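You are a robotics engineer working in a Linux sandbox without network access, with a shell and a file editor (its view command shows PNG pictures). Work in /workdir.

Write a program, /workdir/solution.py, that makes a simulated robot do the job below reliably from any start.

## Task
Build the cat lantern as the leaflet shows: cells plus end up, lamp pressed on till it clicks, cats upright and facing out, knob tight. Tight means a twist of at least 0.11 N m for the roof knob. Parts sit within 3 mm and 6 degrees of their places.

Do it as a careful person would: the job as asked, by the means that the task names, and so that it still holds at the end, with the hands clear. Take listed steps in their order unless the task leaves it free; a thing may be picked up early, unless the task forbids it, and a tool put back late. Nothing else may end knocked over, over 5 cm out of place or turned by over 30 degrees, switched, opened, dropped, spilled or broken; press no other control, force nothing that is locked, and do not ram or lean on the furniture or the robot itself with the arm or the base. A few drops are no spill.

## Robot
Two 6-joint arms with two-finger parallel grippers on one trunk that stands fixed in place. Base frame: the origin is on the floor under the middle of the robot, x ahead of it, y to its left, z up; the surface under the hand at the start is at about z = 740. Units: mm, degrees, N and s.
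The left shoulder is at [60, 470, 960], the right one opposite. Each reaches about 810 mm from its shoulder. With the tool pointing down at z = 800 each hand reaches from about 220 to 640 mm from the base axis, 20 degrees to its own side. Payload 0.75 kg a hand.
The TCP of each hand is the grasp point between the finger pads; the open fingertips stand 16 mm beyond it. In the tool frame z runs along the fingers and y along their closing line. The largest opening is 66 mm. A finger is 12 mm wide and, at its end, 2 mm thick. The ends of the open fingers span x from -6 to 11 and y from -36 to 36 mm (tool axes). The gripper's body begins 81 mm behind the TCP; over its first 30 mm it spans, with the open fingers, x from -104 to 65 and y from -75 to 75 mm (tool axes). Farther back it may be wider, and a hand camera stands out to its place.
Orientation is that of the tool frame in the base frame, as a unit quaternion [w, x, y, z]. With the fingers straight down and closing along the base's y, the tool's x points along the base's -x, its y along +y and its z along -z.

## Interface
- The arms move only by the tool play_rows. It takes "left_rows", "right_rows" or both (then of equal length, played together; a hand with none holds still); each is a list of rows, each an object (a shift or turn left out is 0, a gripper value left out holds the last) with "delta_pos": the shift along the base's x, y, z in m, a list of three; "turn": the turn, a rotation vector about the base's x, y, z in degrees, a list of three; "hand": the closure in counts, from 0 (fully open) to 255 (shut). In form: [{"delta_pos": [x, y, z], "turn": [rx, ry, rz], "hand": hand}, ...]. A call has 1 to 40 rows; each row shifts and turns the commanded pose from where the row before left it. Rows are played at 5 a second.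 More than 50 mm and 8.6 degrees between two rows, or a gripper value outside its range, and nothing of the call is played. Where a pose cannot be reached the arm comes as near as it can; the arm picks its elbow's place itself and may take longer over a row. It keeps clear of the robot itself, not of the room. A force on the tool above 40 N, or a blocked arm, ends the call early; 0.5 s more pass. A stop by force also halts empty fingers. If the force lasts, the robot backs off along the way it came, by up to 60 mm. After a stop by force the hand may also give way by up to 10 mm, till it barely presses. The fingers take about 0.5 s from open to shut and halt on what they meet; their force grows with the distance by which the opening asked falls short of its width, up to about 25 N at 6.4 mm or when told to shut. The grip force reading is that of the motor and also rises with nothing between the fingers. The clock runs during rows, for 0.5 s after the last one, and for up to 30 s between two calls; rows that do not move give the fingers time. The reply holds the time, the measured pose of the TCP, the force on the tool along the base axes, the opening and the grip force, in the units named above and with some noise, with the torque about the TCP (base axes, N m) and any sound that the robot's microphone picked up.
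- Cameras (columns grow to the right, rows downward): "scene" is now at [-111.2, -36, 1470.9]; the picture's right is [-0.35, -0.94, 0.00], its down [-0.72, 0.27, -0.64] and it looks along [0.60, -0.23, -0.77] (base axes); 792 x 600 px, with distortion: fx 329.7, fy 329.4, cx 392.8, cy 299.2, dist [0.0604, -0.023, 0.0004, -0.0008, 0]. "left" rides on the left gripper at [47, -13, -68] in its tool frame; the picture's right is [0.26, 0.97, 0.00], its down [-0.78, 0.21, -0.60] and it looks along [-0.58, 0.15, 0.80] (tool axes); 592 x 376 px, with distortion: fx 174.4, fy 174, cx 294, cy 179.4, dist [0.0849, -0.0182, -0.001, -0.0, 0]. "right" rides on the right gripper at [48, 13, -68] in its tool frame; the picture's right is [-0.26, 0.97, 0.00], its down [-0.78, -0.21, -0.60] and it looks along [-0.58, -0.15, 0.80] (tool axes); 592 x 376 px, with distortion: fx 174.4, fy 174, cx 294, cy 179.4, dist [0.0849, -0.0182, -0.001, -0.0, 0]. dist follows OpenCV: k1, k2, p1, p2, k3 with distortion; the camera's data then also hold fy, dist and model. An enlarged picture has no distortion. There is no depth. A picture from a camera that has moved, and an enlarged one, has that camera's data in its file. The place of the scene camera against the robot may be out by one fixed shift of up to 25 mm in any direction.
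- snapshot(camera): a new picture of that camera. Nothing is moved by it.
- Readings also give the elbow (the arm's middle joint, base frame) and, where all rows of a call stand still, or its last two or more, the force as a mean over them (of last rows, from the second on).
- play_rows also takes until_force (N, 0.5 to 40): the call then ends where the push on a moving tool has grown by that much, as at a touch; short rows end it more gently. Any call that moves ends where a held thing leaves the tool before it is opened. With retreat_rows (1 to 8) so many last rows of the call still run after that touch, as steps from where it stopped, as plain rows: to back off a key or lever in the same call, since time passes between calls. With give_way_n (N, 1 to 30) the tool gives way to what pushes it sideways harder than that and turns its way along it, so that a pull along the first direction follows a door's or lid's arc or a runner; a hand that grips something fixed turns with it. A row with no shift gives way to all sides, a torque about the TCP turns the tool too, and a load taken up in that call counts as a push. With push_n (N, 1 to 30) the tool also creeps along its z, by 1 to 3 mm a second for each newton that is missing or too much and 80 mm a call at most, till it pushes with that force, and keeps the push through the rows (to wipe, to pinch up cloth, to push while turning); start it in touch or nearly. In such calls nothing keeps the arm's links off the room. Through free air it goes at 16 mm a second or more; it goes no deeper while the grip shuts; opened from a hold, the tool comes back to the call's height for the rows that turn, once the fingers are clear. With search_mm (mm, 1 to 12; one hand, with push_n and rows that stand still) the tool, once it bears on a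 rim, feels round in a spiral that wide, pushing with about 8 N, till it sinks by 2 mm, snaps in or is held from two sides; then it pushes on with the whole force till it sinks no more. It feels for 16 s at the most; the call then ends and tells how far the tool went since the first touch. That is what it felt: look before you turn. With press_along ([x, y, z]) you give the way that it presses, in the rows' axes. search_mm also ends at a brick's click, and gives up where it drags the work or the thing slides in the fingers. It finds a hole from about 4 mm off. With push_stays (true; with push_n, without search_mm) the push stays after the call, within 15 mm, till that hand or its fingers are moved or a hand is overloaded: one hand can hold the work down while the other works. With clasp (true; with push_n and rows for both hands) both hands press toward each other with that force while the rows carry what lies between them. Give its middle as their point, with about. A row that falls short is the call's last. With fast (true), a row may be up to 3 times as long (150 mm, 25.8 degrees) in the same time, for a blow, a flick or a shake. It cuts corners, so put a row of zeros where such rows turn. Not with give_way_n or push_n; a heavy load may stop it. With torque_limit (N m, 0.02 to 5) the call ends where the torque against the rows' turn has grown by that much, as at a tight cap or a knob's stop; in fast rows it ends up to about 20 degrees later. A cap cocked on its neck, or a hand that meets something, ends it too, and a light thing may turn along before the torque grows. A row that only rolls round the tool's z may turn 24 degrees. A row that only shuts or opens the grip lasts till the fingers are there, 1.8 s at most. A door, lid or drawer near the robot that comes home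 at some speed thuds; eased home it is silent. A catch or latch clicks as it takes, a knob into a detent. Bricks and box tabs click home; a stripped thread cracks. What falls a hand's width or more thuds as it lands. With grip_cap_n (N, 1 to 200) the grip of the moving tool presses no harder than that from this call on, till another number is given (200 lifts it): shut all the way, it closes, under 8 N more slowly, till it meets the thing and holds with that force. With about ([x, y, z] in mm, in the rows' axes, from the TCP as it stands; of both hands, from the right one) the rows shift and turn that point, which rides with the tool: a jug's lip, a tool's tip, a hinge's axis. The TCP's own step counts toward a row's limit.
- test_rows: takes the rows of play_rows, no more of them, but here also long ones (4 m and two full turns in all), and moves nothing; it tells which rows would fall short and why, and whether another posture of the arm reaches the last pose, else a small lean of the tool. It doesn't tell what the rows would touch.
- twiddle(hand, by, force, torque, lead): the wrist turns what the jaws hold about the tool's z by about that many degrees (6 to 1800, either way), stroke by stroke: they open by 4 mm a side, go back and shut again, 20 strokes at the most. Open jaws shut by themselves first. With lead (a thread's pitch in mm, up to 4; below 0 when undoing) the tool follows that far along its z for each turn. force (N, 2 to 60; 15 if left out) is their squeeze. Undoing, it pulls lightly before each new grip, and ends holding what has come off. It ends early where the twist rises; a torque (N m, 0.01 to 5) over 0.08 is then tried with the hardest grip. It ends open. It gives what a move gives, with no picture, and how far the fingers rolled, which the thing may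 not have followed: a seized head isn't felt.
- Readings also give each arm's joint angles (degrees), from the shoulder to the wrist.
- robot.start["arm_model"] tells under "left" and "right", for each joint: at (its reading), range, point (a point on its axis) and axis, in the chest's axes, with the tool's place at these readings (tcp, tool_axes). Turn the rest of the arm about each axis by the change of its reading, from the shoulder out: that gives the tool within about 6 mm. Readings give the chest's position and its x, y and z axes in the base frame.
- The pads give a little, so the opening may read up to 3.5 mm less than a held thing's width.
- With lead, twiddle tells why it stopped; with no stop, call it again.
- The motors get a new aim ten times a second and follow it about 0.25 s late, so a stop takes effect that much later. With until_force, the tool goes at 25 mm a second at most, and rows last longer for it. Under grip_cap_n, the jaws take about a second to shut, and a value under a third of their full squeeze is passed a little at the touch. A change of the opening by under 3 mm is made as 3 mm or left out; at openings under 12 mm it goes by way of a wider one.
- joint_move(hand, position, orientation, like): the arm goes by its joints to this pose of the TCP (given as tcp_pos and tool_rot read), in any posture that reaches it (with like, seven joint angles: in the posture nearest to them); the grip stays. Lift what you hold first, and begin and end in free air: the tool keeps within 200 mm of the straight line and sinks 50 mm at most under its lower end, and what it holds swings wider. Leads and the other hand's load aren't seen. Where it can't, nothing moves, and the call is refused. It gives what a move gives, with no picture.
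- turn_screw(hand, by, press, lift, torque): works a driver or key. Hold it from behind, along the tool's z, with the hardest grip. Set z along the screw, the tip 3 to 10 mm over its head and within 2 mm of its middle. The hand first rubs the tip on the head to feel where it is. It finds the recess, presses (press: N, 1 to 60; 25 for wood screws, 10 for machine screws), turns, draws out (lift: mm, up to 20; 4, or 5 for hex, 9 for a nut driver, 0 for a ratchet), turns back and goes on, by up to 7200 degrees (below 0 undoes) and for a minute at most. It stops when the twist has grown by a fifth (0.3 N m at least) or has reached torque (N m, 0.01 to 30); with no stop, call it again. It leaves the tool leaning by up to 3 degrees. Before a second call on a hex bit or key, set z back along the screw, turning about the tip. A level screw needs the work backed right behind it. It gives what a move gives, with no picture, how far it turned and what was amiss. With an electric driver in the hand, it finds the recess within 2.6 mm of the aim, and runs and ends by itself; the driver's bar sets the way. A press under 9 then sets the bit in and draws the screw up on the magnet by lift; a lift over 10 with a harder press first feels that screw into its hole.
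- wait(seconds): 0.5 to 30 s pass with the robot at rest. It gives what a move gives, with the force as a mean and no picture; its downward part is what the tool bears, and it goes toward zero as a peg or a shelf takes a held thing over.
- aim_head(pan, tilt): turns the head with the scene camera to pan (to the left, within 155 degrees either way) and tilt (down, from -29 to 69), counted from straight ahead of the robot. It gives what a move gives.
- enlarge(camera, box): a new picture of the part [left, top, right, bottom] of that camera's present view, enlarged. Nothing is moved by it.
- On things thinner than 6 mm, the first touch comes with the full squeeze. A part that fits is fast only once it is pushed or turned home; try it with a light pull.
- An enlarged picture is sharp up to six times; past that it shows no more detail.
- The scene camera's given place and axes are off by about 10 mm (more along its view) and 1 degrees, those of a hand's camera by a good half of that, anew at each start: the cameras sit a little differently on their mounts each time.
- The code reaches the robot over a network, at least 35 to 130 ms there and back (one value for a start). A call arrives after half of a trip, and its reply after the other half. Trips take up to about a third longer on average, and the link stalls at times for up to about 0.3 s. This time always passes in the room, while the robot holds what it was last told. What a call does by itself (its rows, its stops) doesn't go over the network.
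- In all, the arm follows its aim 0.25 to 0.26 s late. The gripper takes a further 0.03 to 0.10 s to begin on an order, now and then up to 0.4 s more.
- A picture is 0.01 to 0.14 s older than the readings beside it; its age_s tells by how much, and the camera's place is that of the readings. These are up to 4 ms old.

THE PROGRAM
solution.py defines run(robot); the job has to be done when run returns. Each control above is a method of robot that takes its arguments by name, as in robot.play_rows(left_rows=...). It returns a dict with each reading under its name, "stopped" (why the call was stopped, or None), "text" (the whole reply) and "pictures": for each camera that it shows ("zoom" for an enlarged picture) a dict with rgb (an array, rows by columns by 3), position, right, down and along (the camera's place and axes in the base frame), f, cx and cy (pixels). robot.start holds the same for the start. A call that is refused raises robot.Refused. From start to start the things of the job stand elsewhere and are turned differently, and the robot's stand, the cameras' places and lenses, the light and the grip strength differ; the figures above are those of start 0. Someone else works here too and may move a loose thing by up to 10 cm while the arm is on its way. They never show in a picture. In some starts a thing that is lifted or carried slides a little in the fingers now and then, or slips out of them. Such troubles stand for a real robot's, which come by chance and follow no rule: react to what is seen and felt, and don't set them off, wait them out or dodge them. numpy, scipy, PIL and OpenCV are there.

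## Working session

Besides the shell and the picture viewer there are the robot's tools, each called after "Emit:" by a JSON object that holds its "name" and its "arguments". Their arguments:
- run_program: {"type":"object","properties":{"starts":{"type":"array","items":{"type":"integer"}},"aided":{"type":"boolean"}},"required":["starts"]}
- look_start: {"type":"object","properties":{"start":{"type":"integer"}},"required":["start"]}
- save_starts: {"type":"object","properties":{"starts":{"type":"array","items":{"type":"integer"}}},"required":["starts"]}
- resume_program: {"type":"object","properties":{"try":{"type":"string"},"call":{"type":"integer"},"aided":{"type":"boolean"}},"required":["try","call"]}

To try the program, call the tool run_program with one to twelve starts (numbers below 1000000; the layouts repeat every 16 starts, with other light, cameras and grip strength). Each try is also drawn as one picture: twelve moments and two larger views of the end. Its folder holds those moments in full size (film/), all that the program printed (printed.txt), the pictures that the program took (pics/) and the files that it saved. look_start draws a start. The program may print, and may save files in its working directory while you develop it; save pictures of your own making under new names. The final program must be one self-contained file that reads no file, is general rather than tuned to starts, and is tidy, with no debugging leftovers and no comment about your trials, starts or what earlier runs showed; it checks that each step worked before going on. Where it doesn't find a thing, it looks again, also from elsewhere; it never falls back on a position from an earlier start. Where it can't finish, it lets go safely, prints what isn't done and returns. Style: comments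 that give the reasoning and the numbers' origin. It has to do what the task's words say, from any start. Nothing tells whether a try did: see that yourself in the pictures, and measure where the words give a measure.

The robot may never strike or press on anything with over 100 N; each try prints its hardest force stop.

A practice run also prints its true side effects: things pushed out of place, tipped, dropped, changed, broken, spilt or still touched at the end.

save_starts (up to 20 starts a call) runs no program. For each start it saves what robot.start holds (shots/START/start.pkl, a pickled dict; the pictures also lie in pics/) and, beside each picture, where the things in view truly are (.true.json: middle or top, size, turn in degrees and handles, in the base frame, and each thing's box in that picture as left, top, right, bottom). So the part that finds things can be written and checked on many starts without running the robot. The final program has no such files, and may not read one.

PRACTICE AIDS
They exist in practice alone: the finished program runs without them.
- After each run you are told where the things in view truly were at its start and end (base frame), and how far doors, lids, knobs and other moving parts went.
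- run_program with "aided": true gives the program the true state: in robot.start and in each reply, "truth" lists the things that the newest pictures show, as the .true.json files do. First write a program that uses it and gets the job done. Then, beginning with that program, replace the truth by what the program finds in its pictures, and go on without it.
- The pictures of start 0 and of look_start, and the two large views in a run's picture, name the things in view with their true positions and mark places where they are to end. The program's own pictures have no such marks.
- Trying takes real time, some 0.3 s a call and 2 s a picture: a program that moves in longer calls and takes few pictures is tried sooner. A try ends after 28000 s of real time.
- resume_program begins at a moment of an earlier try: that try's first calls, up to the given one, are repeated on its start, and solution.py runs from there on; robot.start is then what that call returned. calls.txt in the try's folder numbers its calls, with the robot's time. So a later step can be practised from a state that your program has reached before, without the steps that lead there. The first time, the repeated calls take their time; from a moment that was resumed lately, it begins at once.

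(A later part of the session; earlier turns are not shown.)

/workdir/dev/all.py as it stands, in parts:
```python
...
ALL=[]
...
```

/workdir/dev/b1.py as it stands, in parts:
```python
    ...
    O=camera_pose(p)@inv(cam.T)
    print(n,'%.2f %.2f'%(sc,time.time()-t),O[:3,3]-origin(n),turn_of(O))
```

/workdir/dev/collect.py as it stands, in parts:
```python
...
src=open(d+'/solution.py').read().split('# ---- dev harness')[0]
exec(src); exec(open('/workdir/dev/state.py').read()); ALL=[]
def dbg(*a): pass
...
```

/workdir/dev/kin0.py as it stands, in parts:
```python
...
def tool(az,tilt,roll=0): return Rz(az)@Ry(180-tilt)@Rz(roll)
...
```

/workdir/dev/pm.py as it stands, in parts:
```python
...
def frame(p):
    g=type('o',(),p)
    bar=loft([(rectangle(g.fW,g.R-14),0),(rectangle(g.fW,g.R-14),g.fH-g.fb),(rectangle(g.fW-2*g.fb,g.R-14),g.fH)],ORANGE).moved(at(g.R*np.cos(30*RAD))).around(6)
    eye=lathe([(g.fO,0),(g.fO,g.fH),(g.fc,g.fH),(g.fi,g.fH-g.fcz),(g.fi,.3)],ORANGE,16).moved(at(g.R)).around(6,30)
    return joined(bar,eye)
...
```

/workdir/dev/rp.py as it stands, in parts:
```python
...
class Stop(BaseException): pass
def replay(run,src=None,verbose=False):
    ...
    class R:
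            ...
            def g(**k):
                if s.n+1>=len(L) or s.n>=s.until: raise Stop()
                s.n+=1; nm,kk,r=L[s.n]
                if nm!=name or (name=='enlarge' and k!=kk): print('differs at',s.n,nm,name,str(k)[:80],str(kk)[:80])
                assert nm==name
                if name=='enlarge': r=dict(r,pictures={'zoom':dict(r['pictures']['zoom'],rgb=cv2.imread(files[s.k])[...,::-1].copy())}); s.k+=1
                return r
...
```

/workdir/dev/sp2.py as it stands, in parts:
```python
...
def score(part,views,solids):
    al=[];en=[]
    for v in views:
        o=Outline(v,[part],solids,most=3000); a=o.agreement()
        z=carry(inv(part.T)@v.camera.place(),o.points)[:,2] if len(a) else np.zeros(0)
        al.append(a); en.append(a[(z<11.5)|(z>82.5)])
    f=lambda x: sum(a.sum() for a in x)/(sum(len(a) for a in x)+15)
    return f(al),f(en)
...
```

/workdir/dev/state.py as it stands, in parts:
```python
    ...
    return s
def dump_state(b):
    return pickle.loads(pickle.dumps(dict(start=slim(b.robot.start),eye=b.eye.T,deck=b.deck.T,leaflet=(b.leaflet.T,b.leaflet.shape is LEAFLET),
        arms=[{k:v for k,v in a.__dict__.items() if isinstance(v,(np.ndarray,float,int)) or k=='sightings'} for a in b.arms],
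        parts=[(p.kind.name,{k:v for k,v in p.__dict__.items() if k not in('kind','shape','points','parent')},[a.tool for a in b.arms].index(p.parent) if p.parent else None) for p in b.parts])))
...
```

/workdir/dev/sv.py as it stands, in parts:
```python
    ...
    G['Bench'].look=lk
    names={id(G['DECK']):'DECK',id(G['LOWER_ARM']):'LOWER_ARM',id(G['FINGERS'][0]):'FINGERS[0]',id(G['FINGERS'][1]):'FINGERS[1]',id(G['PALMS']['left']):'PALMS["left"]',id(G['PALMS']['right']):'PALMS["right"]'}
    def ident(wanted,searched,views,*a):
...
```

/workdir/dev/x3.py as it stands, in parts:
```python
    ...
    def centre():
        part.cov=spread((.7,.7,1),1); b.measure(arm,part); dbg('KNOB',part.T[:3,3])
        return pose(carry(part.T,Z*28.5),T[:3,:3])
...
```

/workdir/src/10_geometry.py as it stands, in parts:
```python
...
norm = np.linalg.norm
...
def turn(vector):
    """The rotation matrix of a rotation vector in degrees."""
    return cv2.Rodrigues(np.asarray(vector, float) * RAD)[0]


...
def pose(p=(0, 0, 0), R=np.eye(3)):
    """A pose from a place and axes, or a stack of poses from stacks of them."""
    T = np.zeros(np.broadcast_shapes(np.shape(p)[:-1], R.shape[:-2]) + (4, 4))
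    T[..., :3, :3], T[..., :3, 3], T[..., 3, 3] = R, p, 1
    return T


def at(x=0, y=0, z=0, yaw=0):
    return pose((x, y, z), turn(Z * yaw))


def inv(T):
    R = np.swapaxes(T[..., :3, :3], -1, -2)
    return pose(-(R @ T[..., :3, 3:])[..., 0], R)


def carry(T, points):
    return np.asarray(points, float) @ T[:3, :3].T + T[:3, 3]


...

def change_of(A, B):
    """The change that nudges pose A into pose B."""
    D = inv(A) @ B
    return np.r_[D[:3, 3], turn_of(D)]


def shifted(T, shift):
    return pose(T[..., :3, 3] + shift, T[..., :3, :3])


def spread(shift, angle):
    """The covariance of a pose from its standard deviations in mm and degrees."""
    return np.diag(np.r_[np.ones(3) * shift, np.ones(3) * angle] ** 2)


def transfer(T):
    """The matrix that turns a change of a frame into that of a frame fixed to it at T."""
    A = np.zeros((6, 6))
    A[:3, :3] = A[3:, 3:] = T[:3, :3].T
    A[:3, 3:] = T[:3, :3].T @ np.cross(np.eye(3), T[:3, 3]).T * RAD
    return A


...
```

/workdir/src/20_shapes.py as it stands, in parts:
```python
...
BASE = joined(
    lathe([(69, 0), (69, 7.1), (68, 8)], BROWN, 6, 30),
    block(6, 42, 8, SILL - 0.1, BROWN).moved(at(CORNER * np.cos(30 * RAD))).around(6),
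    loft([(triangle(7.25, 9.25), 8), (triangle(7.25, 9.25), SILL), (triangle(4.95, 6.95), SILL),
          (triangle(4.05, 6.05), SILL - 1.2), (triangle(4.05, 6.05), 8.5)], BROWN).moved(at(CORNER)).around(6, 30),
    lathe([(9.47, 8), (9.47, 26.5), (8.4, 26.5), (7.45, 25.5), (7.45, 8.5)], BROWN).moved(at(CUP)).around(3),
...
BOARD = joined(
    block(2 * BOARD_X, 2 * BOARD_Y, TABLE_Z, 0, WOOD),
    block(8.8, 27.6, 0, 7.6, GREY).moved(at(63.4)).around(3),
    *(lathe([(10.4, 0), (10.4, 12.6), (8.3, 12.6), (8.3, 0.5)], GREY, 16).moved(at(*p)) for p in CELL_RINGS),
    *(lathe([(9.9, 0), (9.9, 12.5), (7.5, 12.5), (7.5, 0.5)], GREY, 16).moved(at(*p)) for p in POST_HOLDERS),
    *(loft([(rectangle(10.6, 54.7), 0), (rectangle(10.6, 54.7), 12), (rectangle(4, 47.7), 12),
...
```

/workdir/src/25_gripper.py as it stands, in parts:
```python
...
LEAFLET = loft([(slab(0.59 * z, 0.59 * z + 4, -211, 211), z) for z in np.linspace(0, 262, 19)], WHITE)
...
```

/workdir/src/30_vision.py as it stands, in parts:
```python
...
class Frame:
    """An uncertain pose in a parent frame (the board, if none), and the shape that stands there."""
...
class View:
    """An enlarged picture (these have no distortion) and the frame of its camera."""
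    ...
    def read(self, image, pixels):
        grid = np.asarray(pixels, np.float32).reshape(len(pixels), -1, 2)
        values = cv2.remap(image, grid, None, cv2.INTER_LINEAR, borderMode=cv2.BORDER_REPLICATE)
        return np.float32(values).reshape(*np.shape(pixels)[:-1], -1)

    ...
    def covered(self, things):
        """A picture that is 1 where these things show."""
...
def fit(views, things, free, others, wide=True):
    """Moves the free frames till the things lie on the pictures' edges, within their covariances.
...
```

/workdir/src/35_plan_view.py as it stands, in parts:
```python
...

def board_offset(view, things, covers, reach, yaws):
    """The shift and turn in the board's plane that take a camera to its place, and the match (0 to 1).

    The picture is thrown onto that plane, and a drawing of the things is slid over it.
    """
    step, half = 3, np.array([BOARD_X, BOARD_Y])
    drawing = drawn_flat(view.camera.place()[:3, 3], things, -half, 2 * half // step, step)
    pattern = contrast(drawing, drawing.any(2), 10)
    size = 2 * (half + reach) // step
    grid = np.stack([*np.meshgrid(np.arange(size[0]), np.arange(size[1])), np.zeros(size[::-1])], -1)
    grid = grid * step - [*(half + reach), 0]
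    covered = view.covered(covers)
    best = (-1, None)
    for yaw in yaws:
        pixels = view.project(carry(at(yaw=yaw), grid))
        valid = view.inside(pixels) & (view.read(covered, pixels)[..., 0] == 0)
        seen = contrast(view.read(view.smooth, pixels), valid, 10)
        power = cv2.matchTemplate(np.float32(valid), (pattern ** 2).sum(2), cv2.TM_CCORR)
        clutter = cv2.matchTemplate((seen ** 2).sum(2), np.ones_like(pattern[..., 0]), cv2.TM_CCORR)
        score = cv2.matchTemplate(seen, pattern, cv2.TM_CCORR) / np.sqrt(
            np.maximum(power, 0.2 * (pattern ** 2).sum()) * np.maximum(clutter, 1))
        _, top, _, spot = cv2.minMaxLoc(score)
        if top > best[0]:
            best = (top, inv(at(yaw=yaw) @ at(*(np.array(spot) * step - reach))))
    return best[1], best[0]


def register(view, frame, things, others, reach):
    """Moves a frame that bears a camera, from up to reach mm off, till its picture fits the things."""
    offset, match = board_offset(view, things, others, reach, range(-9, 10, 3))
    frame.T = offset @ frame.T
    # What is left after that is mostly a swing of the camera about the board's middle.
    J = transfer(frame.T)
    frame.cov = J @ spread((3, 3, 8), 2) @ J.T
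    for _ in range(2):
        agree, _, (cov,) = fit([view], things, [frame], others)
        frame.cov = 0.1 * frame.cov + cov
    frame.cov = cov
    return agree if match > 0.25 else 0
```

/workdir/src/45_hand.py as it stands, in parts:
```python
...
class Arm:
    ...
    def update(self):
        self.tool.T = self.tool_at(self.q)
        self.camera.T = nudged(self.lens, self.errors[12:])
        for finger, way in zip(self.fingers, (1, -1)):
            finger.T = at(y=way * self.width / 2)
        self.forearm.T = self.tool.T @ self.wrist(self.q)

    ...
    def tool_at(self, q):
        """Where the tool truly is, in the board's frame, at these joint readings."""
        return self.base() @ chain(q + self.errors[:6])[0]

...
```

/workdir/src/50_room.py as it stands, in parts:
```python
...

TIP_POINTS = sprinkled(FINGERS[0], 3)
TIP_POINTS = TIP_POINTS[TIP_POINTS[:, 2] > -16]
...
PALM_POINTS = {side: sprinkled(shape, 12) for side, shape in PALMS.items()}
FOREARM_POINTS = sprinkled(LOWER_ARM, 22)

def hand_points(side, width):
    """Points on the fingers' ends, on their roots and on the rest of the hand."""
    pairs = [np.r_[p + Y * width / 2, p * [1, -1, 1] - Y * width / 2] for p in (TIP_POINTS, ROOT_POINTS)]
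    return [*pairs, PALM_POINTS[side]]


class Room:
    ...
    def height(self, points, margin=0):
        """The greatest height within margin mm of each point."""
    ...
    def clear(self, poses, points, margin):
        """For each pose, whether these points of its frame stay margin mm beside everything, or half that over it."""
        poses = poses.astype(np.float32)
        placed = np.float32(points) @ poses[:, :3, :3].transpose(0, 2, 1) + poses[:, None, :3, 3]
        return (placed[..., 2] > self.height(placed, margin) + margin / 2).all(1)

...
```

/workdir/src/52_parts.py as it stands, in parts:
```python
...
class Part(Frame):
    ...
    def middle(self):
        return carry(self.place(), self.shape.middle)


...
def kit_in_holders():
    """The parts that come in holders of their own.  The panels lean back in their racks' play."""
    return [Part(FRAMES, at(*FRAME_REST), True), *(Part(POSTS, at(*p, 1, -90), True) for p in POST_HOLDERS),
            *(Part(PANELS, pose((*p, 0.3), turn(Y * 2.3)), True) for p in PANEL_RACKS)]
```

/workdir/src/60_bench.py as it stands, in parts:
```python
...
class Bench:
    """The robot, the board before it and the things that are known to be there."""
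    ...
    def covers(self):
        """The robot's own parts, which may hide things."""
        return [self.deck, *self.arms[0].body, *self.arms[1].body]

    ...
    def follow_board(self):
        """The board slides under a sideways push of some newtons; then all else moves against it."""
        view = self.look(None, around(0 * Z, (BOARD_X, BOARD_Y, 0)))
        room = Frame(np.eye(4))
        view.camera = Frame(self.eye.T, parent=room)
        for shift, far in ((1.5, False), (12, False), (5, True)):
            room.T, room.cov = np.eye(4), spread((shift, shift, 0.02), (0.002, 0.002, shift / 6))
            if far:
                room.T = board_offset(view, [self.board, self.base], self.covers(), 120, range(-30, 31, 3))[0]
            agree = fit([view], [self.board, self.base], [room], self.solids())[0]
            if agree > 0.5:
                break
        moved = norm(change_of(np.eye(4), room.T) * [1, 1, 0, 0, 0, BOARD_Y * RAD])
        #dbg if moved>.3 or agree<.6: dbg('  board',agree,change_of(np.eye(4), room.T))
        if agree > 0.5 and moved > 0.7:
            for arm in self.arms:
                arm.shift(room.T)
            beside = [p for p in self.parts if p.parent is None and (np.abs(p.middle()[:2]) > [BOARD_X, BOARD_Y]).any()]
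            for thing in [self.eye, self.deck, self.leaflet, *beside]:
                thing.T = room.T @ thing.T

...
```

```bash
cd /workdir/dev && cat > t84.py <<'EOF'
from rp import *
G=replay('023_start84'); globals().update({k:v for k,v in G.items() if k[0]!='_'})
_t=Bench.travel
def travel(s,arm,goal):
    if R.n>=114:
        exec(open('state.py').read(),G); pickle.dump((G['dump_state'](s),goal),open('/tmp/s84.pkl','wb'))
        room=s.room(); T=arm.tool.T; tips,roots,palm=hand_points(arm.side,arm.width)
        load=[carry(p.T,p.points) for p in s.parts if p.parent is arm.tool]
        print('tool',T[:3,3],'q',arm.q,'goal',goal,arm.tool_at(goal)[:3,3],'leaflet',s.leaflet.T[:3,3],s.leaflet.shape is LEAFLET)
        for nm,F,pts in (('tips',T,tips),('roots',T,roots),('load',T,load[0]),('palm',T,palm),('fore',arm.forearm.T,FOREARM_POINTS)):
            P=carry(F,pts); print(nm,[(m,round(float((P[:,2]-room.height(P,m)-m/2).min()),1)) for m in (0,2,3,4,6,8,10,12,18)])
        raise Stop
    return _t(s,arm,goal)
Bench.travel=travel
try: G['run'](R)
except Stop: pass
EOF
time python t84.py 2>&1 | cut -c1-250 | head -70
```

```text
tool [125.49 335.77  73.57] q [-22.22  58.11  40.     3.4   78.28 -20.33] goal [-56.21  45.42  63.27   1.2   67.61   3.94] [-120.49   91.57   81.38] leaflet [191.24  35.35 -12.98] True
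tips [(0, 56.8), (2, 15.0), (3, 11.9), (4, 7.5), (6, -1.2), (8, -8.6), (10, -14.9), (12, -19.8), (18, -22.9)]
roots [(0, 23.1), (2, 22.0), (3, 21.5), (4, 20.8), (6, 19.8), (8, 12.6), (10, 11.6), (12, 10.6), (18, 7.5)]
load [(0, 17.2), (2, 16.2), (3, 15.7), (4, 15.2), (6, 14.2), (8, -53.7), (10, -58.5), (12, -59.5), (18, -62.5)]
palm [(0, 76.7), (2, 55.9), (3, 55.3), (4, 54.7), (6, 53.7), (8, 52.7), (10, 51.7), (12, 50.7), (18, 47.7)]
fore [(0, 160.1), (2, 159.1), (3, 154.8), (4, 154.3), (6, 153.3), (8, 152.3), (10, 151.3), (12, 150.3), (18, 147.3)]
real	1m38.001s
user	2m13.257s
sys	0m0.272s
```

```bash
cd /workdir/dev && cat > rg.py <<'EOF'
# collects the views given to register() in earlier runs
from rp import *
OUT=[]
for d in sorted(glob.glob('/workdir/runs/02[0-3]_start*')+glob.glob('/workdir/keep/019_start*')):
    run=os.path.basename(d)
    try: G=replay(run)
    except Exception as e: print(run,'no',e); continue
    R=G['R']; _r=G['register']; got=[]
    names={id(G['DECK']):'DECK',id(G['LOWER_ARM']):'LOWER_ARM',id(G['FINGERS'][0]):'FINGERS[0]',id(G['FINGERS'][1]):'FINGERS[1]',id(G['PALMS']['left']):'PALMS["left"]',id(G['PALMS']['right']):'PALMS["right"]'}
    _V=G['View'].__init__
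    def init(s,p,c,_V=_V): _V(s,p,c); s.pic=p
    G['View'].__init__=init
    def reg(view,frame,things,others,reach):
        T0=frame.T; oth=[(o.T,o.parent is frame,names[id(o.shape)]) for o in others]
        a=_r(view,frame,things,others,reach)
        got.append(dict(run=run,png=cv2.imencode('.png',view.pic['rgb'])[1],f=view.f,cx=view.centre[0],cy=view.centre[1],cam=None if view.camera is frame else view.camera.T,T0=T0,T=frame.T,agree=a,others=oth,reach=reach))
        if len(got)==3: raise Stop
        return a
    G['register']=reg
    try: G['run'](R)
    except Stop: pass
    except Exception as e: print(run,repr(e))
    OUT+=got; print(run,[round(float(g['agree']),2) for g in got],[np.round(G['change_of'](g['T0'],g['T'])[:3]).tolist() for g in got[1:]],flush=True)
pickle.dump(OUT,open('/workdir/keep/reg.pkl','wb'))
EOF
time python rg.py 2>&1 | cut -c1-150
```

```text
019_start49 [0.7, 0.71, 0.78] [[-46.0, 46.0, 22.0], [26.0, 47.0, -5.0]]
019_start50 [0.72, 0.64, 0.69] [[-19.0, -7.0, 7.0], [-7.0, 22.0, -3.0]]
019_start51 [0.68, 0.66, 0.76] [[-4.0, -3.0, 2.0], [-1.0, 2.0, 8.0]]
019_start52 [0.66, 0.69, 0.79] [[19.0, 24.0, -10.0], [22.0, -15.0, -6.0]]
019_start53 [0.7, 0.62, 0.7] [[-15.0, -14.0, 5.0], [-17.0, 0.0, 6.0]]
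019_start54 [0.71, 0.66, 0.79] [[-2.0, 17.0, -1.0], [8.0, 4.0, -9.0]]
019_start57 [0.69, 0.66, 0.69] [[-25.0, -14.0, 21.0], [-26.0, 16.0, 12.0]]
019_start59 [0.69, 0.71, 0.78] [[-11.0, -22.0, -2.0], [-22.0, 10.0, 8.0]]
019_start60 [0.72, 0.68, 0.69] [[-3.0, 3.0, 7.0], [-8.0, 3.0, -8.0]]
019_start61 [0.69, 0.67, 0.8] [[-4.0, -19.0, -6.0], [-20.0, 11.0, 16.0]]
019_start62 [0.7, 0.61, 0.78] [[-39.0, -11.0, 15.0], [-21.0, 25.0, 10.0]]
019_start63 [0.69, 0.66, 0.7] [[11.0, -7.0, -10.0], [8.0, -11.0, -0.0]]
020_start64 [0.71, 0.65, 0.67] [[-17.0, 10.0, 9.0], [9.0, 5.0, -4.0]]
020_start65 [0.71, 0.73, 0.72] [[5.0, -15.0, -2.0], [-16.0, -15.0, 11.0]]
020_start66 [0.73, 0.71, 0.73] [[-8.0, -11.0, 4.0], [1.0, 10.0, -6.0]]
020_start67 [0.72, 0.7, 0.75] [[-12.0, 4.0, 9.0], [7.0, -1.0, -0.0]]
020_start68 [0.71, 0.74, 0.75] [[1.0, 35.0, -3.0], [29.0, 2.0, -7.0]]
020_start71 [0.74, 0.73, 0.69] [[-15.0, 34.0, 7.0], [26.0, 24.0, -25.0]]
020_start72 [0.72, 0.72, 0.76] [[-17.0, -4.0, 6.0], [-8.0, 21.0, 4.0]]
020_start74 [0.72, 0.7, 0.66] [[31.0, -6.0, -12.0], [-23.0, -30.0, 1.0]]
020_start75 [0.72, 0.67, 0.66] [[24.0, -7.0, -2.0], [-15.0, -42.0, 3.0]]
020_start76 [0.72, 0.73, 0.73] [[-1.0, 10.0, -8.0], [14.0, 2.0, -6.0]]
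020_start77 [0.72, 0.65, 0.67] [[41.0, -7.0, -18.0], [-1.0, -51.0, -6.0]]
020_start79 [0.74, 0.66, 0.65] [[-2.0, -14.0, 2.0], [-10.0, 2.0, 4.0]]
021_start64 [0.7, 0.67, 0.69] [[-18.0, 11.0, 9.0], [10.0, 6.0, -4.0]]
021_start65 [0.7, 0.73, 0.74] [[4.0, -15.0, -2.0], [-17.0, -15.0, 12.0]]
021_start66 [0.71, 0.72, 0.75] [[-8.0, -12.0, 3.0], [1.0, 10.0, -5.0]]
021_start67 [0.72, 0.69, 0.76] [[-13.0, 4.0, 10.0], [6.0, -0.0, 0.0]]
021_start68 [0.71, 0.72, 0.74] [[1.0, 35.0, -3.0], [29.0, 2.0, -7.0]]
021_start71 [0.75, 0.71, 0.66] [[-15.0, 34.0, 7.0], [25.0, 25.0, -25.0]]
021_start72 [0.73, 0.71, 0.76] [[-17.0, -4.0, 6.0], [-8.0, 21.0, 4.0]]
021_start74 [0.73, 0.69, 0.7] [[31.0, -6.0, -12.0], [-23.0, -30.0, 1.0]]
022_start101 [0.73, 0.68, 0.67] [[7.0, -9.0, -11.0], [-14.0, -16.0, 7.0]]
022_start102 [0.71, 0.71, 0.71] [[-1.0, 43.0, -1.0], [27.0, -5.0, -13.0]]
022_start103 [0.73, 0.66, 0.7] [[-19.0, -14.0, 14.0], [-22.0, 26.0, 1.0]]
022_start104 [0.71, 0.72, 0.75] [[3.0, 30.0, 1.0], [29.0, -12.0, -16.0]]
022_start105 [0.7, 0.71, 0.69] [[-9.0, -3.0, 8.0], [-10.0, -0.0, 12.0]]
022_start106 [0.73, 0.7, 0.66] [[-13.0, -6.0, 7.0], [-16.0, 12.0, 12.0]]
022_start110 [0.7, 0.6, 0.73] [[-32.0, 3.0, 10.0], [6.0, 27.0, -1.0]]
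022_start111 [0.72, 0.24, 0.69] [[-8.0, 23.0, 8.0], [25.0, 23.0, 28.0]]
023_start80 [0.72, 0.69, 0.72] [[18.0, -35.0, -3.0], [-48.0, -26.0, 23.0]]
023_start81 [0.67, 0.7, 0.53] [[-43.0, 12.0, 28.0], [30.0, 3.0, -11.0]]
023_start82 [0.75, 0.73, 0.62] [[13.0, 10.0, -2.0], [10.0, -6.0, -8.0]]
023_start83 [0.73, 0.68, 0.72] [[7.0, -23.0, -13.0], [-25.0, -12.0, 22.0]]
023_start84 [0.73, 0.71, 0.72] [[-13.0, -23.0, 3.0], [-29.0, 10.0, 12.0]]
023_start85 [0.41, 0.74, 0.67] [[-100.0, -22.0, 68.0], [12.0, 38.0, -4.0]]
023_start86 [0.7, 0.74, 0.72] [[18.0, -2.0, -9.0], [-19.0, -35.0, 11.0]]
023_start88 [0.7, 0.66, 0.67] [[-29.0, 13.0, 15.0], [-1.0, 32.0, 3.0]]
023_start89 [0.7, 0.69, 0.68] [[-3.0, 34.0, 1.0], [23.0, 2.0, -12.0]]
023_start91 [0.76, 0.69, 0.69] [[-17.0, -18.0, 4.0], [-22.0, 18.0, 9.0]]
023_start93 [0.72, 0.63, 0.69] [[-24.0, -12.0, 13.0], [-3.0, 24.0, -3.0]]
023_start94 [0.7, 0.68, 0.7] [[16.0, 23.0, -5.0], [25.0, -9.0, -16.0]]
real	4m26.852s
user	5m55.645s
sys	0m0.966s
```

```bash
cd /workdir && python - <<'EOF'
def sub(f,a,b):
    f='src/'+f; s=open(f).read(); assert s.count(a)==1,(f,a,s.count(a)); open(f,'w').write(s.replace(a,b))
F='35_plan_view.py'
sub(F,'''def board_offset(view, things, covers, reach, yaws):
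    """The shift and turn in the board's plane that take a camera to its place, and the match (0 to 1).
''','''def board_offsets(view, things, covers, reach, yaws):
    """Shifts and turns in the board's plane that may take a camera to its place, the likeliest first.
''')
sub(F,'''    covered = view.covered(covers)
    best = (-1, None)
''','''    covered, peaks = view.covered(covers), []
''')
sub(F,'''        _, top, _, spot = cv2.minMaxLoc(score)
        if top > best[0]:
            best = (top, inv(at(yaw=yaw) @ at(*(np.array(spot) * step - reach))))
    return best[1], best[0]
''','''        peaks += [(score[v, u], inv(at(yaw=yaw) @ at(u * step - reach, v * step - reach)))
                  for v, u in np.argwhere(score == cv2.dilate(score, np.ones((9, 9), np.uint8)))]
    return [offset for _, offset in sorted(peaks, key=lambda peak: -peak[0])]
''')
s=open('src/'+F).read()
s=s[:s.index('def register')]+'''def register(view, frame, things, others, reach):
    """Moves a frame that bears a camera, from up to reach mm off, till its picture fits the things.

    The holders stand in even rows, so a pose that is off by a row fits much of the picture too.
    Several are therefore fitted.  Returns the share of the outline that agrees with the best one.
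    """
    first, tried = frame.T, []
    for offset in board_offsets(view, things, others, reach, range(-9, 10, 3))[:10]:
        # What is left after that is mostly a swing of the camera about the board's middle.
        frame.T = offset @ first
        J = transfer(frame.T)
        frame.cov = J @ spread((3, 3, 8), 2) @ J.T
        for _ in range(2):
            agree, count, (cov,) = fit([view], things, [frame], others)
            frame.cov = 0.1 * frame.cov + cov
        tried.append((agree, frame.T, cov))
        #dbg ALL.append((agree,count,frame.T))
    agree, frame.T, frame.cov = max(tried, key=lambda t: t[0])
    return agree
'''
open('src/'+F,'w').write(s)
sub('60_bench.py','board_offset(view, [self.board, self.base], self.covers(), 120, range(-30, 31, 3))[0]','board_offsets(view, [self.board, self.base], self.covers(), 120, range(-30, 31, 3))[0]')
EOF
cd dev && cat > rg2.py <<'EOF'
exec(open('all.py').read())
cv2.setNumThreads(1)
D=pickle.load(open('/workdir/keep/reg.pkl','rb'))
def setup(g,T0=None):
    fr=Frame(g['T0'] if T0 is None else T0); cam=fr if g['cam'] is None else Frame(g['cam'],parent=fr)
    v=View(dict(rgb=cv2.imdecode(g['png'],1),f=g['f'],cx=g['cx'],cy=g['cy']),cam)
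    return v,fr,[Frame(T,parent=fr if r else None,shape=eval(n)) for T,r,n in g['others']]
things=[Frame(at(),shape=BOARD),Frame(at(),shape=BASE),*kit_in_holders()]
if __name__=='__main__':
  for k,g in enumerate(D):
    if g['agree']>.63 and k%12>2 and len(sys.argv)<2: continue
    v,fr,oth=setup(g); ALL.clear(); t=time.time(); a=register(v,fr,things,oth,g['reach'])
    print(g['run'],k%3,'%.2f -> %.2f'%(g['agree'],a),'%.0fs'%(time.time()-t),' '.join('%.2f/%d%s'%(a,c,'*'*int(norm((T-fr.T)[:3,3])<4)) for a,c,T in ALL),flush=True)
EOF
OMP_NUM_THREADS=1 timeout 560 python rg2.py
```

```text
019_start49 0 0.70 -> 0.72 2s 0.71/845* 0.69/843* 0.68/850* 0.72/840* 0.71/840* 0.32/805 0.40/847 0.72/833* 0.29/766 0.72/837*
019_start49 1 0.71 -> 0.72 1s 0.69/533* 0.70/530* 0.72/525* 0.16/524 0.16/534 0.19/555 0.16/504 0.17/532 0.15/484 0.15/426
019_start49 2 0.78 -> 0.78 2s 0.21/397 0.21/388 0.73/475* 0.78/480* 0.38/418 0.37/449 0.73/488* 0.18/433 0.47/415 0.19/465
019_start53 0 0.70 -> 0.72 2s 0.71/666* 0.71/661* 0.69/656* 0.72/658* 0.72/654* 0.22/602 0.29/582 0.70/647* 0.26/590 0.24/667
019_start53 1 0.62 -> 0.61 1s 0.60/494* 0.59/496* 0.61/492* 0.45/491* 0.18/510 0.14/422 0.14/402 0.16/504 0.19/441 0.12/512
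019_start53 2 0.70 -> 0.68 2s 0.66/540* 0.68/541* 0.68/530* 0.68/535* 0.67/539* 0.65/536* 0.18/525 0.38/543 0.15/564 0.14/605
019_start60 0 0.72 -> 0.72 2s 0.72/848* 0.71/842* 0.71/845* 0.72/854* 0.34/801 0.32/807 0.70/859* 0.70/861* 0.33/793 0.71/853*
019_start60 1 0.68 -> 0.66 1s 0.66/507* 0.65/504* 0.64/504* 0.65/508* 0.20/480 0.14/721 0.15/751 0.15/736 0.64/512* 0.16/501
019_start60 2 0.69 -> 0.66 2s 0.66/630* 0.66/637* 0.31/672 0.65/637* 0.25/695 0.42/615 0.18/476 0.26/477 0.15/492 0.25/496
019_start62 1 0.61 -> 0.64 1s 0.64/502* 0.61/512* 0.62/498* 0.18/574 0.61/504* 0.16/639 0.31/650 0.15/608 0.13/626 0.14/571
020_start64 0 0.71 -> 0.72 1s 0.70/664* 0.72/661* 0.71/668* 0.70/659* 0.72/665* 0.34/599 0.28/619 0.71/666* 0.70/666* 0.31/612
020_start64 1 0.65 -> 0.68 1s 0.65/565* 0.67/564* 0.67/567* 0.21/506 0.20/728 0.19/561 0.23/581 0.68/554* 0.68/561* 0.18/631
020_start64 2 0.67 -> 0.71 1s 0.67/491* 0.67/485* 0.66/473* 0.71/493* 0.31/486 0.18/511 0.20/508 0.13/531 0.19/582 0.13/498
020_start68 0 0.71 -> 0.72 2s 0.71/805* 0.71/796* 0.72/809* 0.71/793* 0.29/754 0.71/807* 0.30/754 0.69/799* 0.72/793* 0.25/779
020_start68 1 0.74 -> 0.75 1s 0.74/497* 0.75/506* 0.71/500* 0.23/534 0.74/496* 0.20/602 0.22/477 0.24/471 0.17/555 0.24/442
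020_start68 2 0.75 -> 0.76 1s 0.75/499* 0.74/498* 0.75/501* 0.76/494* 0.34/467 0.76/498* 0.23/508 0.33/479 0.21/515 0.28/510
020_start75 0 0.72 -> 0.73 1s 0.70/658* 0.72/633* 0.73/642* 0.71/654* 0.73/639* 0.28/644 0.34/681 0.27/607 0.23/621 0.26/678
020_start75 1 0.67 -> 0.69 1s 0.67/401* 0.68/404* 0.68/397* 0.40/379 0.42/385 0.69/406* 0.24/589 0.27/462 0.19/407 0.20/618
020_start75 2 0.66 -> 0.69 1s 0.28/491 0.29/497 0.66/527* 0.69/522* 0.31/496 0.35/518 0.31/489 0.18/576 0.30/492 0.68/517*
021_start64 0 0.70 -> 0.73 1s 0.71/658* 0.73/649* 0.71/658* 0.72/654* 0.72/655* 0.32/613 0.30/612 0.73/652* 0.23/651 0.33/599
021_start64 1 0.67 -> 0.67 1s 0.67/577* 0.66/561* 0.66/566* 0.17/496 0.23/706 0.21/734 0.18/566 0.15/673 0.66/566* 0.66/560*
021_start64 2 0.69 -> 0.69 2s 0.69/474* 0.68/488* 0.67/478* 0.68/495* 0.25/495 0.19/518 0.21/509 0.15/631 0.16/598 0.15/506
021_start68 0 0.71 -> 0.73 2s 0.71/803* 0.71/788* 0.73/807* 0.69/797* 0.29/750 0.71/794* 0.31/768 0.72/809* 0.70/796* 0.25/782
021_start68 1 0.72 -> 0.73 1s 0.72/507* 0.72/496* 0.72/495* 0.24/526 0.73/497* 0.20/630 0.18/496 0.22/478 0.17/544 0.18/465
021_start68 2 0.74 -> 0.77 2s 0.74/491* 0.73/494* 0.74/492* 0.77/495* 0.47/483 0.73/489* 0.22/501 0.30/457 0.19/502 0.23/614
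022_start101 0 0.73 -> 0.74 2s 0.73/654* 0.73/652* 0.74/653* 0.72/655* 0.21/898 0.73/643* 0.25/603 0.26/580 0.26/565 0.70/657*
022_start101 1 0.68 -> 0.70 1s 0.68/429* 0.68/426* 0.68/422* 0.70/427* 0.66/423* 0.37/442 0.66/426* 0.16/502 0.18/504 0.21/599
022_start101 2 0.67 -> 0.71 1s 0.67/560* 0.70/548* 0.69/546* 0.71/550* 0.68/546* 0.24/594 0.23/586 0.71/542* 0.18/616 0.23/588
022_start105 0 0.70 -> 0.71 2s 0.70/622* 0.69/621* 0.71/625* 0.70/619* 0.31/582 0.70/616* 0.27/822 0.29/838 0.43/620 0.44/916
022_start105 1 0.71 -> 0.71 2s 0.71/496* 0.71/499* 0.71/509* 0.69/504* 0.25/436 0.24/580 0.19/607 0.18/499 0.18/367 0.69/508*
022_start105 2 0.69 -> 0.69 1s 0.69/527* 0.69/513* 0.67/513* 0.69/513* 0.43/523* 0.18/488 0.21/529 0.18/562 0.17/488 0.13/582
022_start110 1 0.60 -> 0.61 1s 0.60/535* 0.15/505 0.14/459 0.60/531* 0.61/533* 0.30/515* 0.14/536 0.12/541 0.14/506 0.10/593
022_start111 1 0.24 -> 0.41 1s 0.24/560 0.41/567* 0.24/559 0.27/548 0.27/615 0.22/510 0.16/596 0.17/493 0.25/540 0.15/505
023_start80 0 0.72 -> 0.73 2s 0.72/671* 0.69/674* 0.70/673* 0.73/666* 0.70/680* 0.31/643 0.25/627 0.36/678 0.30/646 0.34/682
023_start80 1 0.69 -> 0.71 1s 0.69/465* 0.68/451* 0.69/452* 0.70/454* 0.71/453* 0.68/458* 0.21/474 0.19/484 0.17/443 0.19/389
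023_start80 2 0.72 -> 0.72 2s 0.72/558* 0.71/566* 0.72/563* 0.19/649 0.28/534 0.17/656 0.16/623 0.70/570* 0.22/551 0.28/524
023_start81 2 0.53 -> 0.75 2s 0.53/474 0.52/466 0.21/448 0.75/598* 0.73/598* 0.74/600* 0.50/471 0.19/641 0.23/432 0.26/629
023_start82 2 0.62 -> 0.66 2s 0.62/530* 0.64/546* 0.65/531* 0.62/534* 0.66/543* 0.65/531* 0.16/567 0.27/465 0.18/533 0.16/527
023_start84 0 0.73 -> 0.74 2s 0.73/790* 0.71/807* 0.74/797* 0.72/794* 0.29/744 0.71/803* 0.27/729 0.26/724 0.27/801 0.70/805*
023_start84 1 0.71 -> 0.71 1s 0.71/528* 0.69/525* 0.60/528* 0.69/524* 0.18/532 0.68/526* 0.16/496 0.16/520 0.17/390 0.18/403
023_start84 2 0.72 -> 0.72 1s 0.72/656* 0.71/669* 0.70/650* 0.26/693 0.44/505 0.72/660* 0.45/511 0.45/511 0.27/508 0.21/701
023_start85 0 0.41 -> 0.74 2s 0.41/764 0.74/770* 0.73/763 0.74/775* 0.22/700 0.23/697 0.39/759 0.23/712 0.23/658 0.26/731
023_start89 0 0.70 -> 0.72 2s 0.70/740* 0.70/739* 0.72/754* 0.71/745* 0.70/745* 0.24/745 0.23/688 0.26/693 0.22/712 0.20/690
023_start89 1 0.69 -> 0.69 1s 0.69/503* 0.68/501* 0.29/491 0.24/481 0.42/500 0.25/557 0.20/568 0.20/632 0.20/470 0.14/532
023_start89 2 0.68 -> 0.68 1s 0.68/512* 0.67/511* 0.66/511* 0.37/519 0.24/519 0.16/486 0.22/562 0.18/509 0.18/470 0.29/547
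```

```bash
cd /workdir && python - <<'EOF'
F='src/35_plan_view.py'
s=open(F).read()
s=s[:s.index('def register')]+'''def register(view, frame, things, others, reach):
    """Moves a frame that bears a camera, from up to reach mm off, till its picture fits the things.

    The holders stand in even rows, so a pose that is off by a row fits much of the picture too.
    Several are therefore fitted, and that again from the best.  Returns the share that agrees.
    """
    tried = []
    for _ in range(3):
        first = frame.T
        for offset in board_offsets(view, things, others, reach, range(-9, 10, 3))[:10]:
            # What is left after that is mostly a swing of the camera about the board's middle.
            frame.T = offset @ first
            J = transfer(frame.T)
            frame.cov = J @ spread((3, 3, 8), 2) @ J.T
            for _ in range(2):
                agree, count, (cov,) = fit([view], things, [frame], others)
                frame.cov = 0.1 * frame.cov + cov
            tried.append((agree, frame.T, cov))
            #dbg ALL.append((agree,count,frame.T))
        agree, frame.T, frame.cov = max(tried, key=lambda t: t[0])
        if agree > 0.6:
            break
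    return agree
'''
open(F,'w').write(s)
EOF
cd dev && cat > rg3.py <<'EOF'
exec(open('rg2.py').read().split("if __name__")[0])
part=int(sys.argv[1]); r=np.random.default_rng(part); bad=n=0
for k,g in enumerate(D):
    if k%2!=part or g['run'][:3]=='021': continue
    v,fr,oth=setup(g); a0=register(v,fr,things,oth,g['reach']); T=fr.T
    if a0<.6: print('low',g['run'],k%3,a0)
    for j in range(2):
        if k%3: T0=shifted(T@at(z=-200)@pose(R=turn(r.normal(0,3,3)))@at(z=200),r.normal(0,[13,13,6]))
        else: T0=shifted(T@pose(R=turn(r.normal(0,1.2,3))),r.normal(0,[40,40,15]))
        v,fr,oth=setup(g,T0); ALL.clear(); a=register(v,fr,things,oth,g['reach']); n+=1
        if norm(change_of(T,fr.T)[:3])>5 or a<.55 or len(ALL)>10:
            bad+=norm(change_of(T,fr.T)[:3])>5; print(g['run'],k%3,'%.2f %.2f'%(a0,a),len(ALL),change_of(T,T0),change_of(T,fr.T),flush=True)
print(bad,'of',n)
EOF
(OMP_NUM_THREADS=1 OPENBLAS_NUM_THREADS=1 timeout 570 python rg3.py 0 > /tmp/a.txt 2>&1 &); OMP_NUM_THREADS=1 OPENBLAS_NUM_THREADS=1 timeout 570 python rg3.py 1; sleep 8; cat /tmp/a.txt
```

```text
019_start50 2 0.69 0.70 20 [-29.35  -0.21   1.55   6.35  -3.34  -1.13] [-0.04  0.02  0.08 -0.01  0.03 -0.  ]
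020_start72 1 0.72 0.68 20 [-7.99 -0.97 -8.22 -0.67 -3.13 -2.76] [ 0.05 -0.   -0.02 -0.   -0.01 -0.01]
022_start101 1 0.70 0.70 20 [-16.34  28.31  -7.66  -3.31  -3.38  -1.67] [ 0.06  0.01 -0.03 -0.   -0.04  0.01]
022_start102 0 0.73 0.65 10 [-35.46 -21.83 -23.34   1.04   0.43  -0.51] [ -9.45 -14.21  -7.05  -0.87   0.61  -0.11]
022_start105 1 0.71 0.71 20 [11.69 13.67 -7.65 -3.92 -1.84  5.02] [-0.07  0.09  0.09  0.03  0.03 -0.01]
022_start106 2 0.67 0.67 20 [-24.06  24.31  -1.98   0.81  -3.74   1.7 ] [-0.02  0.04  0.01  0.01  0.01 -0.01]
022_start111 0 0.73 0.73 10 [-32.51 -41.91  31.21  -0.92  -1.79   1.15] [ 1.4  -4.46 -2.26 -0.28 -0.07 -0.01]
023_start85 2 0.70 0.68 20 [-15.76  -3.47  -6.18  -1.25  -4.39   2.35] [ 0.15 -0.06 -0.08 -0.03 -0.05 -0.  ]
023_start86 1 0.76 0.76 20 [21.18 10.18 14.12  0.76  4.3  -2.47] [ 0.03  0.11  0.15  0.05 -0.03  0.01]
2 of 132
019_start51 0 0.71 0.70 20 [-57.89  -8.96 -31.49   1.62   0.94   0.32] [-0.02  2.94  1.37  0.2  -0.01  0.  ]
019_start57 0 0.73 0.72 10 [ 2.95 -5.35  0.4  -2.7   0.46 -0.7 ] [-0.93  4.57  2.06  0.3   0.09 -0.02]
019_start57 0 0.73 0.73 10 [-34.22 -33.1    4.6    0.83  -0.91   1.71] [-1.63  4.52  2.32  0.28  0.13 -0.04]
019_start63 1 0.68 0.67 20 [19.3  -8.89 -3.25  0.41  6.93 -2.36] [ 0.12 -0.33  0.06 -0.08 -0.04  0.01]
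020_start66 2 0.75 0.75 20 [ 16.59 -49.41  -4.58   8.27   3.12  -2.34] [-0.06  0.    0.03  0.    0.01 -0.01]
020_start79 1 0.69 0.68 20 [ 0.28 38.49  7.53 -4.47  4.15  3.25] [ 0.    0.04 -0.07 -0.01 -0.01  0.01]
022_start105 0 0.71 0.71 10 [-51.87  13.87   7.2   -0.35   0.17  -0.65] [-2.68  4.54  2.15  0.29  0.19 -0.03]
023_start81 1 0.70 0.70 20 [-38.5   -4.14   6.44  -3.47  -4.09  -0.69] [-0.19  0.28  0.01  0.11  0.11  0.04]
023_start82 2 0.66 0.65 20 [ -5.16 -10.36 -10.27  -2.08  -5.09   0.09] [-0.06  0.   -0.05  0.01  0.01 -0.01]
023_start93 2 0.72 0.72 20 [-32.47   1.35  -8.53  -1.05  -3.65   1.81] [-0.13 -0.03 -0.02 -0.01  0.07 -0.  ]
023_start94 1 0.71 0.71 20 [-29.43   1.36   7.4   -3.63  -5.2   -3.46] [-0.04  0.14 -0.02  0.03  0.02  0.01]
3 of 132
```

```bash
cd /workdir/dev; cat s1.py; cat s2.py; grep -h "found" ../runs/02[03]*/out.txt | awk '{k=$4; t=$NF; c=(t>45)?"lying":"up"; print k"_"c,$5}' | sort -k1,1 -k2,2n | awk '{a[$1]=a[$1]" "$2} END{for(k in a) print k,a[k]}' | cut -c1-200 | sort; grep -h "doubtful" ../runs/02[03]*/out.txt | cut -c1-100 | sed -E 's/ +/ /g'
```

```text
from all import *
exec(open('state.py').read())
def sv(run):
    D=pickle.load(open('/workdir/keep/sv_%s.pkl'%run,'rb')); n=int(run.split('start')[1])%16
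    b=Bench(Fake(n)); load_state(b,D['state']); V=[]
    for v in D['views']:
        w=View(dict(v,rgb=cv2.imdecode(v['png'],1)),Frame(v['cam'])); w.scene=v['scene']; w.covers=[Frame(T,shape=eval(s)) for T,s in v['covers']]
        V.append(note_light(w,b.board,b.known()))
    return b,V
def crop(v,p,things,others,R=55,size=330):
    c=v.project(p); r=R*v.f/carry(inv(v.camera.place()),p)[2]; im=overlay(v,things,others) if things else v.smooth
    M=np.array([[size/2/r,0,size/2-c[0]*size/2/r],[0,size/2/r,size/2-c[1]*size/2/r]])
    return cv2.warpAffine(im,M,(size,size),flags=cv2.INTER_CUBIC)
if __name__=='__main__':
    ims=[]
    for run,xy in (('019_start52',(124,335)),('018_start36',(124,335)),('019_start59',(134.3,320)),('019_start59',(133.2,261))):
        b,V=sv(run); p=Part(CELLS,at(*xy)); vs=sightings(V,p,5); p.cov=doubt_at(p,(3,3,.3),.7)
        r=rating(p,vs[:3],b.known()); print(run,r,p.note,p.middle(),[(v.scene,len(a),round(a.mean(),2) if len(a) else 0) for v in vs for a in [Outline(v,[p],b.known()).agreement()]],[v.camera.place()[:3,3] for v in vs])
        ims+=[crop(v,p.middle(),[p],b.known()) for v in vs]+[ims[0]*0]*(5-len(vs)) if ims else [crop(v,p.middle(),[p],b.known()) for v in vs]
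    sheet(ims,cols=5)
# offline: the first round of search on saved survey views, with the second looks planned only
from s1 import *
def dbg(*a): print('  ',*[('%.2f'%x if isinstance(x,(float,np.floating)) else x) for x in a])
import all as A; A.dbg=dbg
for run in sys.argv[1:]:
    b,V=sv(run); t=time.time(); print(run)
    for a in b.arms: a.q=b.rest_joints(a); a.width=66; a.update()
    b.overview=lambda:[v for v in V if v.scene]
    n=[0]
    def above(p):
        n[0]+=1
        if n[0]>1: raise StopIteration
        return [v for v in V if not v.scene]
    b.views_from_above=above
    def nv(arm,point,eyes,size):
        q=b.vantage(arm,point,eyes)
        print('      look',arm.side,None if q is None else (q,(arm.tool_at(q)@arm.camera.T)[:3,3]-point)); return []
    b.near_view=nv
    try: b.search([CELLS,CELLS,CELLS,LAMPS,DIFFUSERS,ROOFS,KNOBS])
    except StopIteration: print('   second round')
    print('   %.0f s'%(time.time()-t),flush=True)
cell_lying  0.50 0.52 0.52 0.56 0.57 0.57 0.58 0.58 0.58 0.59 0.60 0.61 0.61
cell_up  0.57 0.59 0.60 0.60 0.60 0.61 0.61 0.61 0.62 0.62 0.62 0.62 0.63 0.63 0.63 0.63 0.63 0.64 0.65 0.65 0.65 0.65 0.65 0.65 0.66 0.66 0.66 0.66 0.66 0.67 0.67 0.67 0.68 0.68 0.68 0.68 0.68 0.69 0
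diffuser_lying  0.55 0.57 0.59
diffuser_up  0.56 0.58 0.59 0.61 0.62 0.66 0.68 0.68 0.69 0.69 0.69 0.69 0.69 0.70 0.71 0.72 0.72 0.73 0.73 0.74
knob_lying  0.57 0.58
knob_up  0.59 0.59 0.60 0.61 0.61 0.61 0.61 0.62 0.62 0.62 0.63 0.63 0.64 0.64 0.65 0.65 0.65 0.65 0.65 0.65 0.66 0.67 0.67 0.68
lamp_up  0.66 0.66 0.68 0.69 0.69 0.69 0.70 0.71 0.72 0.72 0.72 0.72 0.73 0.74 0.74 0.74 0.75 0.75 0.75 0.76 0.76 0.77 0.78
roof_up  0.57 0.57 0.58 0.59 0.60 0.61 0.62 0.62 0.62 0.63 0.63 0.63 0.64 0.65 0.65 0.68 0.69 0.70 0.71 0.71 0.71 0.73 0.74
top_up  frame frame
 115.3 #51 doubtful diffuser 0.55 [-194.65 -90.4 0.24] 89.30
 156.2 #54 doubtful cell 0.55 [-162.67 362.14 -6.43] 88.70
 119.9 #53 doubtful cell 0.45 [124.13 334.87 25.18] 0.17
 154.1 #55 doubtful knob 0.42 [-219.38 -86.34 -1.01] 62.29
 122.8 #53 doubtful cell 0.51 [-161.1 17.77 -6.2 ] 87.75
 124.5 #53 doubtful diffuser 0.55 [-125.23 -18.92 9.33] 0.10
 123.3 #53 doubtful cell 0.48 [-161.7 178.5 -6.76] 88.77
 122.9 #53 doubtful cell 0.50 [-162.26 362.14 -6.7 ] 88.94
 123.7 #53 doubtful cell 0.47 [124.29 334.98 25.13] 0.08
 157.2 #55 doubtful knob 0.44 [-220.89 -85.88 -0.41] 68.22
 125.7 #53 doubtful cell 0.53 [-40.8 397.52 -6.9 ] 90.52
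 159.4 #55 doubtful cell 0.45 [-161.05 18.05 -6.22] 87.54
 115.3 #49 doubtful cell 0.46 [-162.27 134.98 -6.75] 89.69
 155.0 #52 doubtful cell 0.27 [ -51.61 -173.17 7.07] 92.89
 165.0 #54 doubtful cell 0.24 [ 17.65 -231.68 6.98] 87.29
 173.1 #56 doubtful cell 0.23 [ 30.09 532.11 -7. ] 89.66
 264.9 #91 doubtful cell 0.31 [149.59 188.33 -6.92] 89.75
 264.9 #91 doubtful cell 0.30 [138.05 188.36 6.98] 88.50
 264.9 #91 doubtful cell 0.27 [-59.83 267.24 7.08] 88.95
 301.3 #93 doubtful cell 0.26 [138.8 139.36 7.1 ] 90.06
 125.8 #53 doubtful cell 0.52 [-161.81 178.44 -6.56] 88.78
 117.8 #51 doubtful diffuser 0.51 [-112.2 -55.77 8.91] 0.40
```

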